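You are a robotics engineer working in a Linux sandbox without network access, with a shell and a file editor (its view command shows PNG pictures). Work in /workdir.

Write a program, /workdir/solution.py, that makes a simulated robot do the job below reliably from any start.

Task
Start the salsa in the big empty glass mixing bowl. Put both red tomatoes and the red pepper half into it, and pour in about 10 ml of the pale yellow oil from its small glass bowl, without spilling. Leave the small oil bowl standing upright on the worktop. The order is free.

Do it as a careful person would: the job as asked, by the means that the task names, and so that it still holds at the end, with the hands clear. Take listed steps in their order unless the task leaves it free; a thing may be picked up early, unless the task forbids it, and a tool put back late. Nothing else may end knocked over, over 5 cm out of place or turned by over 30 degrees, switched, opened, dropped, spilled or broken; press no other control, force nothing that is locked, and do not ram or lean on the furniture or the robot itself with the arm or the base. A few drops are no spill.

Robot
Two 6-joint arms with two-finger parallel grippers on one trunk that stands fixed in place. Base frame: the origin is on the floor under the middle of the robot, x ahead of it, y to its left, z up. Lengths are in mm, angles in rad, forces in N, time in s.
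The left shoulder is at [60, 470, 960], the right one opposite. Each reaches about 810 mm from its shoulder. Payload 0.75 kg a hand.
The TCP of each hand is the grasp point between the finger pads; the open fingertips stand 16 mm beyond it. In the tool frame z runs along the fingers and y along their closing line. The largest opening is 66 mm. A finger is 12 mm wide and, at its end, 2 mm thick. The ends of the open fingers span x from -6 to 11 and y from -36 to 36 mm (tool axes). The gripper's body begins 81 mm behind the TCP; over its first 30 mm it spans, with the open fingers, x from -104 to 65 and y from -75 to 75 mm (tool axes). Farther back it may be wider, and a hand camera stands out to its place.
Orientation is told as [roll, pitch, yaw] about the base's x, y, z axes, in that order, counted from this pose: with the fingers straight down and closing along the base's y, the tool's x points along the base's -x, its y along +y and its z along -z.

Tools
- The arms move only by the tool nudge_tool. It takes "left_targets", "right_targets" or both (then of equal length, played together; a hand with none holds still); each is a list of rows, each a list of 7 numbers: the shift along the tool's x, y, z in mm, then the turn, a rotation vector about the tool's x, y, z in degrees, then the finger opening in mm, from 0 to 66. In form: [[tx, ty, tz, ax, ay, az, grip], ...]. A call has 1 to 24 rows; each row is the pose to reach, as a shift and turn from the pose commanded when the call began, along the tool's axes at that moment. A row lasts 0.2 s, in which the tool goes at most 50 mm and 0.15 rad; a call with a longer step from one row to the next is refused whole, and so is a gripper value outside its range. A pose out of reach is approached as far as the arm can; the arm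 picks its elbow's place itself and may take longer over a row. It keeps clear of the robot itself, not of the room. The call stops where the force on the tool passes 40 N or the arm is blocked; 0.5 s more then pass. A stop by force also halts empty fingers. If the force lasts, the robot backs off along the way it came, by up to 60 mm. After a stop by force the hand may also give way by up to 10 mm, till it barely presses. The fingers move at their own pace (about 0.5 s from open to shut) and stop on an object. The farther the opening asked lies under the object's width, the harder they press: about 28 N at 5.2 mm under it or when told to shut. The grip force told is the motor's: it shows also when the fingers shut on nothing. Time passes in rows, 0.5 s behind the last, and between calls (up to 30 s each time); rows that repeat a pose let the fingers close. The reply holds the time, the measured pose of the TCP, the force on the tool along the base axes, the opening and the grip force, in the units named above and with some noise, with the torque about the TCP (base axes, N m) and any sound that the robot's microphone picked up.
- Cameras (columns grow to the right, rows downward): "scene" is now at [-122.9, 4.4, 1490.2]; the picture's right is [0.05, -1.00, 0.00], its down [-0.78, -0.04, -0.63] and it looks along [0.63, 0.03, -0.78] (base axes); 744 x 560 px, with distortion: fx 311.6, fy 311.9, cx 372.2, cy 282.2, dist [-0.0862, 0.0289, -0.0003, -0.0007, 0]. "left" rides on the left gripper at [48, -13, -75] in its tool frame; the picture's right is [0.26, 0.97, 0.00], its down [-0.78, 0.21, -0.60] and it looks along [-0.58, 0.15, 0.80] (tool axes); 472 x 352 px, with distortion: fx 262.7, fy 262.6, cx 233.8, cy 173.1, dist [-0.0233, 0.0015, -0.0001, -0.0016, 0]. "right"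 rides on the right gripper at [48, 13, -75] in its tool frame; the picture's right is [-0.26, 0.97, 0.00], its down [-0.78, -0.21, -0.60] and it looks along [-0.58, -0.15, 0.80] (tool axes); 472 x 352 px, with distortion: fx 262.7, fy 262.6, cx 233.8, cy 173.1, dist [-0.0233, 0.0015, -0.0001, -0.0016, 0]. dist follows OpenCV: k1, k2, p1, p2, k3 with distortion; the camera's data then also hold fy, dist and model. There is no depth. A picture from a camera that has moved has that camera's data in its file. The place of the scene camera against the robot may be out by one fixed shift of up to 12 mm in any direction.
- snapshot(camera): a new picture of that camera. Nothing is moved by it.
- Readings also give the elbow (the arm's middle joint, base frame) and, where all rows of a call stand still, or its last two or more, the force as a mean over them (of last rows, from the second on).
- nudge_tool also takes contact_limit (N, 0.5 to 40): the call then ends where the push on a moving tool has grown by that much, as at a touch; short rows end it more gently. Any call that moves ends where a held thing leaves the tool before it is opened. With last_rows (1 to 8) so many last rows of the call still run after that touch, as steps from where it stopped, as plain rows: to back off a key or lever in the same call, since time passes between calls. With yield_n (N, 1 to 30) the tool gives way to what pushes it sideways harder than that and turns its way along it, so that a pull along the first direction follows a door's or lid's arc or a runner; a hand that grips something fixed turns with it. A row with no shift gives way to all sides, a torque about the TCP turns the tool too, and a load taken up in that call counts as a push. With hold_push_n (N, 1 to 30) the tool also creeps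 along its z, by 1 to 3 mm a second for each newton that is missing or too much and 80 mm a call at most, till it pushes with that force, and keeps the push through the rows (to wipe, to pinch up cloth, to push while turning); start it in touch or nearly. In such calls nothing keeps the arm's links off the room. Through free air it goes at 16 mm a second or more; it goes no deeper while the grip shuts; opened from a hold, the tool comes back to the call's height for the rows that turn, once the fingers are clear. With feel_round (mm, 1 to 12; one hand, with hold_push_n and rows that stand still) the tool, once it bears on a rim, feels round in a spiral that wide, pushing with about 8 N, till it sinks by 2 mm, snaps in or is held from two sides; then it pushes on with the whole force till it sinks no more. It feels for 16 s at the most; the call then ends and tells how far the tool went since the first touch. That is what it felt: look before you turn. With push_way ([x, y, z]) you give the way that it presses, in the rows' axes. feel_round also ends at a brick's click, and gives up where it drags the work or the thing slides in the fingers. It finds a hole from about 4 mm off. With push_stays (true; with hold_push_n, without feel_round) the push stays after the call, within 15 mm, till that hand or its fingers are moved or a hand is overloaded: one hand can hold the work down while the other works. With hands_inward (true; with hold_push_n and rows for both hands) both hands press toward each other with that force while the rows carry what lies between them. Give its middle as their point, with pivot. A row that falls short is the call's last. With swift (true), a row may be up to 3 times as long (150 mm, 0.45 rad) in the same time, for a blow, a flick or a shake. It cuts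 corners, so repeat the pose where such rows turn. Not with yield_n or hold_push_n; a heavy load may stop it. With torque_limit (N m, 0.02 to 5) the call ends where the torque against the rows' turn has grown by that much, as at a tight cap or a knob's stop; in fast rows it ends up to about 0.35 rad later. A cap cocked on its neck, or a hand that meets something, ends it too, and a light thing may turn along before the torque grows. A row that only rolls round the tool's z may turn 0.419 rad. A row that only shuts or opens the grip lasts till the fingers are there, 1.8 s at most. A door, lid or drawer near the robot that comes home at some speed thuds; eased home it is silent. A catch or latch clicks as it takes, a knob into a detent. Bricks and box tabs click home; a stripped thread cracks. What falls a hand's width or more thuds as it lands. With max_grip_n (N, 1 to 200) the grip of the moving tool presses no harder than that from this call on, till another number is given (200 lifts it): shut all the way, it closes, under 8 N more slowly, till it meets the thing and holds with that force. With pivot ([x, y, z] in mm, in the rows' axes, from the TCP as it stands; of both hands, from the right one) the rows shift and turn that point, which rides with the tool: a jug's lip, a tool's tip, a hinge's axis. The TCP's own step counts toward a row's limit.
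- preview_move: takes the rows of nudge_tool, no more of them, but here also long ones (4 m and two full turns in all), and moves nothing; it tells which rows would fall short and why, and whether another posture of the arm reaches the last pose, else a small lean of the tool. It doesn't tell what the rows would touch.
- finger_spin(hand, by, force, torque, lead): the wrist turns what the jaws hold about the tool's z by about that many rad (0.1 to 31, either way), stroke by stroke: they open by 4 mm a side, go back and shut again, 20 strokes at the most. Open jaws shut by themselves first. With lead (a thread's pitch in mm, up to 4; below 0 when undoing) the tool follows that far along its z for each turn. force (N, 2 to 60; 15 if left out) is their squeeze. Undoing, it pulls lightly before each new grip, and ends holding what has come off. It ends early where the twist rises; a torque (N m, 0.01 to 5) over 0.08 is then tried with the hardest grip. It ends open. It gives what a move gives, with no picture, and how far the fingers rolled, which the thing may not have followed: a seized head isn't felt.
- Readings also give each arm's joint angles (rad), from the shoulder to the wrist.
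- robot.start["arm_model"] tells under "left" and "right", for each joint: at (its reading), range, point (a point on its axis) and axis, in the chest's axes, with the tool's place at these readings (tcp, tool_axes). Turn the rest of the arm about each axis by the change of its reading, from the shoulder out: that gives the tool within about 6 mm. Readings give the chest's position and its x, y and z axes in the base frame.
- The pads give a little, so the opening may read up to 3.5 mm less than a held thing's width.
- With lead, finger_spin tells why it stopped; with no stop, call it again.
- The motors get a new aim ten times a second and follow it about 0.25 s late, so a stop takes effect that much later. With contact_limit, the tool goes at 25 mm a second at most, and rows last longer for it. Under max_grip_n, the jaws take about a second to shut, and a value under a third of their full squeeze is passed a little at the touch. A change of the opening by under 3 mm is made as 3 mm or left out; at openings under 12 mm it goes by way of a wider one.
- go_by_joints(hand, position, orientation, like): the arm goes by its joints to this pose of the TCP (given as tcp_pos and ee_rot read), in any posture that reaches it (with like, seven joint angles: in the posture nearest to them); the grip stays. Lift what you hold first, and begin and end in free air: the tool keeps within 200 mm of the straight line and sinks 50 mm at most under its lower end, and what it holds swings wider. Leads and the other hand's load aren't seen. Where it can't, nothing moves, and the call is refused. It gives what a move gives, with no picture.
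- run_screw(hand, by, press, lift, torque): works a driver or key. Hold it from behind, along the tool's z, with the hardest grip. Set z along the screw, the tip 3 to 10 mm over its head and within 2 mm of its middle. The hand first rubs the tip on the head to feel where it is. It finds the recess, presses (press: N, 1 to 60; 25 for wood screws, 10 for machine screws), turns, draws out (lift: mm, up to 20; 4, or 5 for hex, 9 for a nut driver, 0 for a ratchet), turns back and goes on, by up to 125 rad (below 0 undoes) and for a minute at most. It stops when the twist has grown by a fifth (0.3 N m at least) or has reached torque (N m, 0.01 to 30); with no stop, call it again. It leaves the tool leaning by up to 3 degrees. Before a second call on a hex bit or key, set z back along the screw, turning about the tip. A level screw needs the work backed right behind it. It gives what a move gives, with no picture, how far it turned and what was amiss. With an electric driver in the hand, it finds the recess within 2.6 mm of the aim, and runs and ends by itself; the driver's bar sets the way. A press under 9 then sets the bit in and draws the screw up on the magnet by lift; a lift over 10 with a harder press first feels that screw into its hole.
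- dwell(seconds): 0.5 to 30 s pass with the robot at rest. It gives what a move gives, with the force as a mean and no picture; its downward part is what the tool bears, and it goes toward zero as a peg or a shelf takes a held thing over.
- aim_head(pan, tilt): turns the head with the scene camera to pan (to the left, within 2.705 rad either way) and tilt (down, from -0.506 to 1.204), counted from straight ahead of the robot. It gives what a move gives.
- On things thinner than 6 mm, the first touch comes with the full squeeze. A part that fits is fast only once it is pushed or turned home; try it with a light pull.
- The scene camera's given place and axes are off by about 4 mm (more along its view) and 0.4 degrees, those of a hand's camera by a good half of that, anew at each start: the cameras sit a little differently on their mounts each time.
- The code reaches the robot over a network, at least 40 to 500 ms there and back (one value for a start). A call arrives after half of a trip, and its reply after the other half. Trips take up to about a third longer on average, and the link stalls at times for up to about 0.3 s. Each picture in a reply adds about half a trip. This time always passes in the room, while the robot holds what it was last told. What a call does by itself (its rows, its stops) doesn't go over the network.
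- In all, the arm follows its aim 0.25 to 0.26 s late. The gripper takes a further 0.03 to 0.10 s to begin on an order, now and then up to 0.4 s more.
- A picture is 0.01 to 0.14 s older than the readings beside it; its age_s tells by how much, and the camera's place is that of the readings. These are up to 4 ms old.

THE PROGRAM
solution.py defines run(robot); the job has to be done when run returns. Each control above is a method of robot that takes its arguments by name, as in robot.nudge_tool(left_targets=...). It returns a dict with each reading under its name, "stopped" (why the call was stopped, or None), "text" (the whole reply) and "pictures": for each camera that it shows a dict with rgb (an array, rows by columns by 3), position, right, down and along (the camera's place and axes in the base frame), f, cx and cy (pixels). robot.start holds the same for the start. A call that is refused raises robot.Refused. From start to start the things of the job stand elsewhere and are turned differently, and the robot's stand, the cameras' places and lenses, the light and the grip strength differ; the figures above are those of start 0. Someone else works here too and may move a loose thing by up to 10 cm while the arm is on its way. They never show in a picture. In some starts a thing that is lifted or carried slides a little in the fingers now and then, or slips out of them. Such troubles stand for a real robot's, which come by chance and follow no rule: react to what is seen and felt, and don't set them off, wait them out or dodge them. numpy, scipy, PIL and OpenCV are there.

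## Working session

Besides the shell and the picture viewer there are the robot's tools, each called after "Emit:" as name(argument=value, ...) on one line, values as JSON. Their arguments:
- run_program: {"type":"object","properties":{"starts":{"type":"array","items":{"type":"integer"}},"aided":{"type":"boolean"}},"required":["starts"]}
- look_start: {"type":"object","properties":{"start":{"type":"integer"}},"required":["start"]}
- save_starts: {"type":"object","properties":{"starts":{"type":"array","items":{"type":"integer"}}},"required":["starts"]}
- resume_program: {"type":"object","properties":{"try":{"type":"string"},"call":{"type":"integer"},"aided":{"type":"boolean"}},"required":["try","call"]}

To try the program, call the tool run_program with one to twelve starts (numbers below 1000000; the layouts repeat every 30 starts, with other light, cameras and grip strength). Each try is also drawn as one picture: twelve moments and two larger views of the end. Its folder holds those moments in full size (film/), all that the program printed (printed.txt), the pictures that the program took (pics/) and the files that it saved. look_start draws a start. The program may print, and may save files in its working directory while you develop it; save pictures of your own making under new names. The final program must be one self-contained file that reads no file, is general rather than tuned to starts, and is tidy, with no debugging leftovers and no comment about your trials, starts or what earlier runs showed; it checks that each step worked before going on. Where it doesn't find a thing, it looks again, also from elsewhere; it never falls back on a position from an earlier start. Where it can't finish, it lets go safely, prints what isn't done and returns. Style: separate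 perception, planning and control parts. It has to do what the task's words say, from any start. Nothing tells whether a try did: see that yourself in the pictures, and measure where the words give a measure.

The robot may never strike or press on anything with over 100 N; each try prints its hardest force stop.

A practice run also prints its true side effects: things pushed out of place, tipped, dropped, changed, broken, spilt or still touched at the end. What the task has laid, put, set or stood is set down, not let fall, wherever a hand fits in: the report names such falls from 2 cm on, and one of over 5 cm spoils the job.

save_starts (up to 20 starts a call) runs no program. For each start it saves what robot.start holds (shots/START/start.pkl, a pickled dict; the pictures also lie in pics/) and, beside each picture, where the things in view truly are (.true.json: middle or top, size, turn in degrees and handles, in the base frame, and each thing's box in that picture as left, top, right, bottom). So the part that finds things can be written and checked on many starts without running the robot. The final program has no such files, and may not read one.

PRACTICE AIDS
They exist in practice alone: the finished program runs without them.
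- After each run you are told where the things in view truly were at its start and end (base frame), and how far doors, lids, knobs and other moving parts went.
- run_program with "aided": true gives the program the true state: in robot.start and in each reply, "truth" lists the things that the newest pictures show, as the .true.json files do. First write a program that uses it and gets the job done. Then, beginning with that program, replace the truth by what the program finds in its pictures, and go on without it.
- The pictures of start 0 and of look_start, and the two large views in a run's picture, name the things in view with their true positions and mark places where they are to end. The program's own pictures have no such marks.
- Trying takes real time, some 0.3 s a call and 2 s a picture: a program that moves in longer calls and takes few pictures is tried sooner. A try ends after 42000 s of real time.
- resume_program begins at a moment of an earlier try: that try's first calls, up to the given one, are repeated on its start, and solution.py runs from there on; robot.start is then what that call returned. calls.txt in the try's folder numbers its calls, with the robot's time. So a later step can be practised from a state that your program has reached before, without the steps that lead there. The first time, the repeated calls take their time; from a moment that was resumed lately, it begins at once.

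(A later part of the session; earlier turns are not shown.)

```bash
cd /workdir && wc -l src/* && cat src/a_base.py src/b_view.py
```

```text
  134 src/a_base.py
  229 src/b_view.py
  187 src/c_find.py
  331 src/d_plan.py
  119 src/e_arm.py
   41 src/x_dbg.py
 1041 total
from functools import lru_cache

import cv2
import numpy as np
from scipy.optimize import least_squares
from scipy.spatial.transform import Rotation

# All lengths are in mm, angles in rad, volumes in ml.
TOP = 900.0                      # height of the worktop
UP = np.array([0.0, 0.0, 1.0])
FINGERS_DOWN = np.diag([-1.0, 1.0, -1.0])
OPEN = 66.0


class Trouble(Exception):
    """A step that cannot be carried on."""


# ---------------------------------------------------------------- geometry

def turn(vector):
    return cv2.Rodrigues(np.asarray(vector, float))[0]


def turn_of(matrix):
    return Rotation.from_matrix(matrix).as_rotvec()


def norm(v):
    return np.linalg.norm(v, axis=-1)


def unit(v):
    return v / norm(v)[..., None]


def heading(angle):
    angle = np.asarray(angle, float)
    return np.stack([np.cos(angle), np.sin(angle), np.zeros_like(angle)], -1)


def bearing(v):
    return float(np.arctan2(v[1], v[0]))


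def at_height(point, z):
    return np.array([point[0], point[1], z], float)


def tool_axes(azimuth, lean, spin=0.0):
    """Fingers leaning from straight down toward the azimuth, spun about themselves."""
    return turn(UP * azimuth) @ turn([0, -lean, 0]) @ FINGERS_DOWN @ turn(UP * spin)


class Pose:
    """A place p and axes R (as columns)."""

    def __init__(self, p, R):
        self.p, self.R = np.array(p, float), np.array(R, float)

    def __matmul__(self, other):
        return Pose(self.outer(other.p), self.R @ other.R)

    def inverse(self):
        return Pose(-self.R.T @ self.p, self.R.T)

    def outer(self, points):
        return np.asarray(points, float) @ self.R.T + self.p

    def inner(self, points):
        return (np.asarray(points, float) - self.p) @ self.R

    def shifted(self, shift):
        return Pose(self.p + shift, self.R)

    def turned(self, vector, about):
        R = turn(vector)
        return Pose(about + R @ (self.p - about), R @ self.R)

    def gap(self, other):
        return norm(other.p - self.p), norm(turn_of(other.R @ self.R.T))

    def toward(self, other, share):
        return Pose(self.p + share * (other.p - self.p), turn(share * turn_of(other.R @ self.R.T)) @ self.R)


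class Chain:
    """The kinematics of one arm, from the robot's own arm model."""

    def __init__(self, model, chest):
        self.used = [i for i, axis in enumerate(model["axis"]) if any(axis)]
        self.axes = unit(np.array(model["axis"], float)[self.used]) @ chest.R.T
        self.points = chest.outer(np.array(model["point"], float)[self.used])
        self.zero = np.array(model["at"], float)[self.used]
        self.limits = np.array(model["range"], float)[self.used]
        tool_turn = Rotation.from_matrix(np.array(model["tool_axes"], float).T).as_matrix()
        self.tool = chest @ Pose(model["tcp"], tool_turn)
        self.shoulder = self.points[1]
        self.reach = norm(self.points[2] - self.points[1]) + norm(self.points[4] - self.points[2])
        self.wrist = self.tool.inner(self.points[4])

    def forward(self, q):
        """The tool's pose, and each joint's axis and point."""
        R, t, axes, points = np.eye(3), np.zeros(3), [], []
        for axis, point, angle in zip(self.axes, self.points, q - self.zero):
            axes.append(R @ axis)
            points.append(R @ point + t)
            step = turn(axis * angle)
            t, R = t + R @ (point - step @ point), R @ step
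        return Pose(t, R) @ self.tool, np.array(axes), np.array(points)

    def allows(self, q, margin=0.03):
        return bool(np.all(q > self.limits[:, 0] + margin) and np.all(q < self.limits[:, 1] - margin))

    def inverse(self, pose, q):
        """The joint angles near q for this pose, or None."""
        q = np.array(q, float)
        for _ in range(40):
            now, axes, points = self.forward(q)
            miss = np.r_[pose.p - now.p, 200 * turn_of(pose.R @ now.R.T)]
            if norm(miss) < 0.05:
                return q
            J = np.vstack([np.cross(axes, now.p - points).T, 200 * axes.T])
            step = np.linalg.solve(J.T @ J + 4 * np.eye(6), J.T @ miss)
            q = q + step * min(1.0, 0.4 / np.abs(step).max())
        return None

    def posture(self, pose):
        """The joint angles for this pose with the elbow up and the wrist bent down, or None."""
        q = np.array([bearing(pose.outer(self.wrist) - self.shoulder) * np.sign(self.axes[0, 2]), 0.3, 1.3, 0, 1.3, 0])
        now, axes, _ = self.forward(q)
        q[5] = np.arctan2(axes[5] @ np.cross(now.R[:, 0], pose.R[:, 0]), now.R[:, 0] @ pose.R[:, 0])
        q = self.inverse(pose, q)
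        return None if q is None else (q + np.pi) % (2 * np.pi) - np.pi


# ---------------------------------------------------------------- perception: pictures

def blur(image, sigma):
    return cv2.GaussianBlur(image, (0, 0), sigma)


def masked_blur(image, mask, sigma):
    mask = mask.astype(np.float32)
    return blur(image * mask, sigma) / (blur(mask, sigma) + 1e-4)


def plane_grid(low, high, step, z):
    x, y = np.meshgrid(np.arange(low[0], high[0], step), np.arange(low[1], high[1], step), indexing="ij")
    return np.stack([x, y, np.full(x.shape, float(z))], -1)


def peak_offset(before, at, after):
    bend = before - 2 * at + after
    return 0.5 * (before - after) / bend if bend < 0 else 0.0


class View:
    """One picture with its camera's pose."""

    def __init__(self, picture):
        self.rgb = picture["rgb"].astype(np.float32)
        # Greenness against the axis from lamp light to daylight: oil is above the worktop's value, red far below.
        self.tint = np.log(self.rgb + 8) @ np.float32([-0.6, 1.0, -0.4])
        self.grey = np.log(self.rgb.mean(2) + 8)
        axes = np.column_stack([picture["right"], picture["down"], picture["along"]])
        self.pose = Pose(picture["position"], Rotation.from_matrix(axes).as_matrix())
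        self.f = float(picture["f"])
        self.K = np.array([[self.f, 0, picture["cx"]], [0, picture.get("fy", self.f), picture["cy"]], [0, 0, 1]])
        self.dist = np.array(picture.get("dist", np.zeros(5)), float)
        smooth = blur(self.rgb.max(2), 2)
        lit = smooth > 0.42 * np.percentile(smooth, 85)
        self.free = cv2.erode(lit.astype(np.uint8), np.ones((5, 5), np.uint8)).astype(np.float32)

    def project(self, points):
        c = self.pose.inner(points)
        x, y = (np.clip(c[..., i] / np.maximum(c[..., 2], 1e-6), -2, 2) for i in (0, 1))
        k1, k2, p1, p2, k3 = self.dist
        r2 = x * x + y * y
        gain = 1 + r2 * (k1 + r2 * (k2 + r2 * k3))
        u = x * gain + 2 * p1 * x * y + p2 * (r2 + 2 * x * x)
        v = y * gain + 2 * p2 * x * y + p1 * (r2 + 2 * y * y)
        return np.stack([self.K[0, 0] * u + self.K[0, 2], self.K[1, 1] * v + self.K[1, 2]], -1)

    def rays(self, pixels):
        pixels = np.asarray(pixels, float)
        flat = cv2.undistortPointsIter(pixels.reshape(-1, 1, 2), self.K, self.dist, None, None, (3, 30, 1e-9))
        flat = flat.reshape(pixels.shape)
        return unit(np.concatenate([flat, np.ones_like(flat[..., :1])], -1) @ self.pose.R.T)

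    def on_plane(self, pixels, z):
        rays = self.rays(pixels)
        return self.pose.p + rays * (z - self.pose.p[2]) / np.minimum(rays[..., 2:], -1e-6)

    def sample(self, image, points, method=cv2.INTER_LINEAR):
        """The image's values at a two-dimensional array of points; 0 outside the picture."""
        pixels = self.project(points).astype(np.float32)
        return cv2.remap(image, pixels[..., 0], pixels[..., 1], method, borderMode=cv2.BORDER_CONSTANT)

    def shows(self, points):
        """Which points lie in the picture and not behind the robot's dark parts."""
        return self.sample(self.free, points) > 0.99


class Worktop:
    """A map of the worktop's speckle, in which a hand's camera finds its true pose."""

    STEP, HALF = 1.5, 16

    def __init__(self, view):
        self.points = plane_grid((120, -850), (1150, 850), self.STEP, TOP)
        self.known = view.shows(self.points)
        self.grain = self.grain_of(view.sample(view.grey, self.points, cv2.INTER_CUBIC), self.known, 0.5)

    @staticmethod
    def grain_of(grey, mask, fine):
        band = masked_blur(grey, mask, fine) - masked_blur(grey, mask, 3)
        band /= np.sqrt(masked_blur(band * band, mask, 9) + 1e-5)
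        return (np.clip(band, -2.5, 2.5) * mask).astype(np.float32)

    def matches(self, view, search, avoid):
        """Pairs of points: where the view's pose puts a patch of speckle, and where the map has it."""
        height = view.pose.p[2] - TOP
        far = 2.4 * height + 60
        middle = (view.pose.p[:2] - self.points[0, 0, :2]) / self.STEP
        i0, j0 = np.maximum(middle - far / self.STEP, 0).astype(int)
        i1, j1 = np.maximum(middle + far / self.STEP, 0).astype(int)
        points, grain = self.points[i0:i1, j0:j1], self.grain[i0:i1, j0:j1]
        half, edge = self.HALF, self.HALF + search
        if min(grain.shape) <= 2 * edge:
            return np.zeros((0, 3)), np.zeros((0, 3))
        rays = points - view.pose.p
        mask = view.shows(points) & (norm(rays) < far) & self.known[i0:i1, j0:j1]
        for centre, radius in avoid:
            mask &= norm(np.cross(unit(rays), centre - view.pose.p)) > radius
        grey = blur(view.grey, max(0.5, 0.5 * self.STEP * view.f / height))
        seen = self.grain_of(view.sample(grey, points), mask, 1.0)
        filled = cv2.boxFilter(mask.astype(np.float32), -1, (2 * half + 1,) * 2)
        stride = int(np.clip(np.sqrt(mask.sum() / 300), 6, 30))
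        here, there = [], []
        for i in range(edge, seen.shape[0] - edge, stride):
            for j in range(edge, seen.shape[1] - edge, stride):
                if filled[i, j] < 0.7:
                    continue
                fit = cv2.matchTemplate(grain[i - edge:i + edge + 1, j - edge:j + edge + 1],
                                        seen[i - half:i + half + 1, j - half:j + half + 1], cv2.TM_CCORR_NORMED)
                a, b = np.unravel_index(fit.argmax(), fit.shape)
                if 0 < min(a, b) and max(a, b) < 2 * search and fit[a, b] > (0.3 if search > 10 else 0.45):
                    shift = [a + peak_offset(*fit[a - 1:a + 2, b]) - search,
                             b + peak_offset(*fit[a, b - 1:b + 2]) - search, 0]
                    here.append(points[i, j])
                    there.append(points[i, j] + self.STEP * np.array(shift))
        return np.reshape(here, (-1, 3)), np.reshape(there, (-1, 3))

    def locate(self, view, rough, avoid=()):
        """Corrects the view's pose. Returns the correction's covariance, or None with the pose unchanged."""
        given = view.pose
        for search, tolerance in ([(36, 3.5)] if rough else []) + [(7, 1.5), (3, 1.0)]:
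            here, there = self.matches(view, search, avoid)
            good = cv2.findHomography(here[:, :2], there[:, :2], cv2.RANSAC, tolerance)[1] if len(here) > 15 else None
            if good is None or good.sum() < 15:
                view.pose = given
                return None
            good = good.ravel() > 0
            rays, there = view.pose.inner(here[good]), there[good]

            def misses(x):
                p, world = given.p + x[:3], rays @ (turn(x[3:]) @ given.R).T
                hits = p + world * (TOP - p[2]) / world[:, 2:]
                return np.r_[(hits - there)[:, :2].ravel() / 0.5, x[:3] / 20, x[3:] / 0.1]

            fit = least_squares(misses, np.zeros(6), loss="soft_l1", x_scale=[1, 1, 1, 0.005, 0.005, 0.005])
            view.pose = Pose(given.p + fit.x[:3], turn(fit.x[3:]) @ given.R)
        return 12 * np.linalg.inv(fit.jac.T @ fit.jac)


def fingertips(view, camera_on_tool, mirror):
    """Pairs of an open fingertip's place on the tool and the pixel at which the picture shows it."""
    outlines = np.array([[(14.9, -42, -10.5), (8.2, -33.2, 16), (-0.7, -33.2, 16), (-12.6, -37, -6)],
                         [(14.5, 42, -8.9), (8.7, 33.4, 16), (-1.1, 33, 16), (-11.8, 37, -24.1)]]) * [1, mirror, 1]
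    half, search = 28, 16
    dark = np.clip((np.log(0.5 * np.percentile(view.rgb.mean(2), 85) + 8) - view.grey) / 0.5 + 0.5, 0, 1)
    pairs = []
    for outline in outlines:
        tip = outline[1:3].mean(0)
        pixels = view.project(view.pose.outer(camera_on_tool.inner(np.vstack([outline, tip]))))
        u, v = np.round(pixels[4]).astype(int)
        shape = np.zeros((8 * (2 * half + 1),) * 2, np.float32)
        cv2.fillPoly(shape, [np.round((pixels[:4] - (u, v) + half + 0.5) * 8 - 0.5).astype(np.int32)], 1.0)
        shape = cv2.resize(shape, None, fx=1 / 8, fy=1 / 8, interpolation=cv2.INTER_AREA)
        window = cv2.getRectSubPix(dark.astype(np.float32), (2 * (half + search) + 1,) * 2, (float(u), float(v)))
        fit = cv2.matchTemplate(window, shape, cv2.TM_CCOEFF_NORMED)
        a, b = np.unravel_index(fit.argmax(), fit.shape)
        if fit[a, b] > 0.85 and 0 < min(a, b) and max(a, b) < 2 * search:
            shift = [b + peak_offset(*fit[a, b - 1:b + 2]) - search, a + peak_offset(*fit[a - 1:a + 2, b]) - search]
            pairs.append((tip, pixels[4] + shift))
    return pairs


class Calibration:
    """A Kalman filter for the gap between an arm's readings and its pose on the worktop's map.

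    Its state: six joint offsets, the map's shift, turn and scale, and the shift and turn of the camera on its mount.
    """

    SPREAD = np.r_[0.02, 0.01, 0.01, 0.05, 0.05, 0.03, [10.0] * 3, [0.007] * 3, 0.015, 1.6, 1.6, 3.0, [0.004] * 3]
    DRIFT = np.r_[[0.001] * 6, [0.8] * 3, [0.0] * 10]
    NOISE = np.r_[[0.4] * 3, [0.0015] * 3]
    MIDDLE = np.array([450.0, 0.0, TOP])

    def __init__(self, chain, mount):
        self.chain, self.mount = chain, mount
        self.x, self.cov, self.count = np.zeros(19), np.diag(self.SPREAD ** 2), 0

    def on_map(self, pose):
        R = turn(self.x[9:12])
        return Pose(self.MIDDLE + self.x[6:9] + (1 + self.x[12]) * R @ (pose.p - self.MIDDLE), R @ pose.R)

    def tool(self, q):
        return self.on_map(self.chain.forward(q + self.x[:6])[0])

    def shoulder(self):
        return self.on_map(Pose(self.chain.shoulder, np.eye(3))).p

    def reach(self):
        return self.chain.reach * (1 + self.x[12])

    def joints(self, pose, q=None):
        """The readings (near q, if given) at which the tool truly has this pose, or None."""
        R = turn(self.x[9:12]).T
        plain = Pose(self.MIDDLE + R @ (pose.p - self.MIDDLE - self.x[6:9]) / (1 + self.x[12]), R @ pose.R)
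        q = self.chain.posture(plain) if q is None else self.chain.inverse(plain, q + self.x[:6])
        return None if q is None else q - self.x[:6]

    def camera_on_tool(self):
        return self.mount @ Pose(self.x[13:16], turn(self.x[16:19]))

    def camera(self, q):
        return self.tool(q) @ self.camera_on_tool()

    def learn(self, q, seen, seen_cov):
        expected = self.camera(q)
        _, axes, points = self.chain.forward(q + self.x[:6])
        lever, none = expected.p - self.MIDDLE, np.zeros((3, 3))
        H = np.block([[np.cross(axes, expected.p - points).T, np.eye(3), np.cross(np.eye(3), lever).T,
                       lever[:, None], expected.R, none],
                      [axes.T, none, np.eye(3), np.zeros((3, 1)), none, expected.R]])
        miss = np.r_[seen.p - expected.p, turn_of(seen.R @ expected.R.T)]
        self.cov = self.cov + np.diag(self.DRIFT ** 2)
        self.update(H, miss, seen_cov + np.diag(self.NOISE ** 2))
        self.count += 1

    def learn_fingertip(self, view, tip, pixel):
        def shown(x):
            return view.project(view.pose.outer((self.mount @ Pose(x[:3], turn(x[3:]))).inner(tip)))

        H = np.zeros((2, 19))
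        H[:, 13:] = np.column_stack([(shown(self.x[13:] + step) - shown(self.x[13:])) / 1e-4 for step in 1e-4 * np.eye(6)])
        self.update(H, pixel - shown(self.x[13:]), np.eye(2) * 1.2 ** 2)

    def update(self, H, miss, noise):
        gain = self.cov @ H.T @ np.linalg.inv(H @ self.cov @ H.T + noise)
        self.x, self.cov = self.x + gain @ miss, (np.eye(19) - gain @ H) @ self.cov
```

```bash
cd /workdir && cat src/c_find.py
```

```text
# ---------------------------------------------------------------- perception: the things of the job

ZONE = np.array([[200.0, -540.0], [830.0, 480.0]])     # the part of the worktop that the hands can reach
TOMATO_RADIUS = 23.5
PEPPER_HEIGHT = 29.0
BIG_RIM, BIG_HEIGHT = 102.0, 98.0
SMALL_RIM, SMALL_HEIGHT = 39.5, 38.0


def in_zone(point):
    return bool(np.all(point[:2] > ZONE[0]) and np.all(point[:2] < ZONE[1]))


def disc_kernel(inner, outer, step):
    n = int(outer / step) + 1
    x, y = np.mgrid[-n:n + 1, -n:n + 1] * step
    return x, y, ((np.hypot(x, y) >= inner) & (np.hypot(x, y) <= outer)).astype(np.float32)


def convolve(image, kernel):
    return cv2.filter2D(image.astype(np.float32), -1, kernel, borderType=cv2.BORDER_CONSTANT)


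def fit_circle(points, centre, radius, scale):
    fit = least_squares(lambda x: norm(points[:, :2] - x[:2]) - x[2], [centre[0], centre[1], radius],
                        loss="cauchy", f_scale=scale)
    return at_height(fit.x, centre[2]), fit.x[2], np.abs(fit.fun)


def find_mixing_bowl(views):
    """The middle of the big bowl's foot, from the edges that run round its rim; or None."""
    step = 2.0
    points = plane_grid(ZONE[0] - BIG_RIM, ZONE[1] + BIG_RIM, step, TOP + BIG_HEIGHT)
    x, y, _ = disc_kernel(0, BIG_RIM + 8, step)
    ring = np.exp(-0.5 * ((np.hypot(x, y) - BIG_RIM) / 2.5) ** 2)
    ring /= ring.sum()
    twice = 2 * np.arctan2(y, x)
    score, cover = 0.0, 0.0
    for view in views:
        seen = cv2.erode(view.shows(points).astype(np.uint8), np.ones((3, 3), np.uint8)) > 0
        if not seen.any():
            continue
        grey = blur(view.grey, max(0.3, 0.4 * step * view.f / (view.pose.p[2] - TOP)))
        gx, gy = np.gradient(blur(view.sample(grey, points, cv2.INTER_CUBIC), 0.5))
        energy = blur(gx * gx + gy * gy, 1)
        weight = seen / (energy + 2 * np.median(energy[seen]) + 1e-9)
        score += convolve(blur(gx * gx - gy * gy, 1) * weight, ring * np.cos(twice))
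        score += convolve(blur(2 * gx * gy, 1) * weight, ring * np.sin(twice))
        cover += convolve(seen, ring)
    if not np.any(cover):
        return None
    score /= np.maximum(cover, 0.8 * cover.max())
    best = np.unravel_index(score.argmax(), score.shape)
    rival = score[norm(points - points[best]) > 30].max()
    return at_height(points[best], TOP) if score[best] > max(0.25, 1.2 * rival) else None


def spot_oil(view, mixing_bowl):
    """Roughly where a pale yellow disc lies on bare worktop, or None."""
    step = 2.0
    points = plane_grid(ZONE[0] - 60, ZONE[1] + 60, step, TOP + 15)
    seen = view.shows(points)
    if not seen.any():
        return None
    tint = view.sample(blur(view.tint, 1), points)
    tint -= masked_blur(tint, seen & (np.abs(tint - np.median(tint[seen])) < 0.05), 30)
    oily = np.clip(tint / 0.06, 0, 1) * seen

    def share(mask, inner, outer):
        kernel = disc_kernel(inner, outer, step)[2]
        return convolve(mask, kernel) / np.maximum(convolve(seen, kernel), 0.6 * kernel.sum())

    score = share(oily * (tint < 0.3), 0, 27) - 2 * share(oily, 38, 60)
    score[norm((points - mixing_bowl)[..., :2]) < BIG_RIM] = 0
    best = np.unravel_index(score.argmax(), score.shape)
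    return points[best] if score[best] > 0.3 and in_zone(points[best]) else None


def oil_level(radius):
    """The oil's height over the small bowl's foot when its surface has this radius."""
    return 16.1 + (radius - 32.45) / 0.68


def oil_volume(radius):
    return 28.0 + np.pi * (radius ** 3 - 32.45 ** 3) / (3 * 0.68) / 1000


def oil_edge(view, centre, radius, reach):
    """Points near the circle where the oil's tint ends."""
    angles, step = np.linspace(0, 2 * np.pi, 120, endpoint=False), 0.2
    offsets = np.arange(-reach - 2, reach + 2, step)
    points = centre + heading(angles)[:, None] * (radius + offsets)[:, None]
    tint = np.pad(view.sample(view.tint, points), ((6, 6), (0, 0)), mode="wrap")
    fall = -np.gradient(cv2.GaussianBlur(tint, (0, 0), sigmaX=3, sigmaY=1)[6:-6], axis=1) / step
    edge = []
    for angle, row, seen in zip(angles, fall, view.shows(points)):
        k = 10 + row[10:-10].argmax()
        if seen[max(k - 8, 0):k + 9].all() and row[k] > max(0.012, row[k - 1], row[k + 1]):
            edge.append(centre + heading(angle) * (radius + offsets[k] + step * peak_offset(*row[k - 1:k + 2])))
    return np.reshape(edge, (-1, 3))


def measure_oil(view, rough):
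    """The standing small bowl's foot, the oil's volume, and the share of its edge that was seen; or None."""
    centre, radius = rough, 31.0
    for reach in (9, 4, 2, 1.5):
        centre = view.on_plane(view.project(centre), TOP + oil_level(radius))
        edge = oil_edge(view, centre, radius, reach)
        if len(edge) < 30:
            return None
        centre, radius, misses = fit_circle(edge, centre, radius, reach / 6)
        if not 22 < radius < 38:
            return None
    share = np.sum(misses < 0.5) / 120
    return (at_height(centre, TOP), oil_volume(radius), share) if share > 0.3 else None


class Vegetable:
    """A red thing: its kind, its middle, and its outline from above."""

    def __init__(self, kind, centre, outline):
        self.kind, self.centre, self.outline = kind, centre, outline


def redness(view):
    ratio = blur(np.log((view.rgb[..., 0] + 8) / (view.rgb[..., 1] + 8)), 0.6)
    return ratio - np.median(ratio[view.free > 0])


def red_patches(view, points):
    """Which of a grid's points look red."""
    red = view.sample(redness(view), points) > 0.55
    return cv2.morphologyEx(red.astype(np.uint8), cv2.MORPH_OPEN, np.ones((3, 3), np.uint8)) > 0


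def round_things(outline, tolerance):
    """The middles of tomato-sized circles that follow most of their length along a flat outline."""
    found = []
    for start in outline[::max(1, len(outline) // 10)]:
        guess = at_height(start + TOMATO_RADIUS * unit(outline.mean(0) - start), 0)
        near = outline[norm(outline - guess[:2]) < 1.35 * TOMATO_RADIUS]
        centre, radius, _ = fit_circle(near, guess, TOMATO_RADIUS, tolerance)
        rim = outline[np.abs(norm(outline - centre[:2]) - radius) < tolerance] - centre[:2]
        sectors = len(set(np.floor(np.arctan2(rim[:, 1], rim[:, 0]) / (np.pi / 12))))
        if sectors >= 17 and abs(radius - TOMATO_RADIUS) < 3.5 and all(norm(centre - other) > 20 for other in found):
            found.append(centre)
    return found


def find_vegetables(view):
    """The tomatoes and the pepper half in a picture."""
    ratio, found = redness(view), []
    mask = cv2.morphologyEx((ratio > 0.55).astype(np.uint8), cv2.MORPH_OPEN, np.ones((3, 3), np.uint8))
    mask = cv2.morphologyEx(mask, cv2.MORPH_CLOSE, np.ones((3, 3), np.uint8))
    for contour in cv2.findContours(mask, cv2.RETR_EXTERNAL, cv2.CHAIN_APPROX_NONE)[0]:
        pixels = contour[:, 0].astype(float)
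        centre = view.on_plane(pixels.mean(0), TOP + 22)
        if len(pixels) < 16 or not in_zone(centre):
            continue
        pixels += 0.5 * unit(pixels - pixels.mean(0) + 1e-6)
        # The outline as seen square on, in mm at the thing's distance.
        sight, rays = unit(centre - view.pose.p), view.rays(pixels)
        across = unit(np.cross(sight, view.pose.R[:, 1]))
        frame = Pose(centre, np.column_stack([across, np.cross(sight, across), sight]))
        flat = frame.inner(view.pose.p + rays * (norm(centre - view.pose.p) / (rays @ sight))[:, None])[:, :2]
        size = np.sqrt(cv2.contourArea(flat.astype(np.float32)) / np.pi)
        around = view.on_plane(view.project(frame.outer(np.c_[1.3 * flat, np.zeros(len(flat))])), TOP)[None]
        seen = view.shows(around)
        if not 18 < size < 45 or not seen.any() or np.percentile(view.sample(ratio, around)[seen], 30) > 0.2:
            continue
        balls = round_things(flat, 0.7 + 0.25 * norm(centre - view.pose.p) / view.f)
        if len(balls) == 2 or (balls and size < 1.13 * TOMATO_RADIUS):
            for ball in balls:
                middle = view.on_plane(view.project(frame.outer(ball)), TOP + 22)
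                found.append(Vegetable("tomato", middle, middle + TOMATO_RADIUS * heading(np.arange(24) * np.pi / 12)))
        elif size > 24:
            outline = view.on_plane(pixels, TOP + PEPPER_HEIGHT)
            # From aside the near flank shows below the cut face; take it off the outline.
            away = unit(at_height(sight, 0))
            facing = np.clip(-2 * unit(outline - outline.mean(0)) @ away, 0, 1)
            outline += facing[:, None] * away * 24 * (-1 / sight[2] - 1)
            moments = cv2.moments(outline[:, :2].astype(np.float32))
            middle = np.array([moments["m10"] / moments["m00"], moments["m01"] / moments["m00"], TOP + PEPPER_HEIGHT])
            found.append(Vegetable("pepper half", middle, outline))
    return found
```

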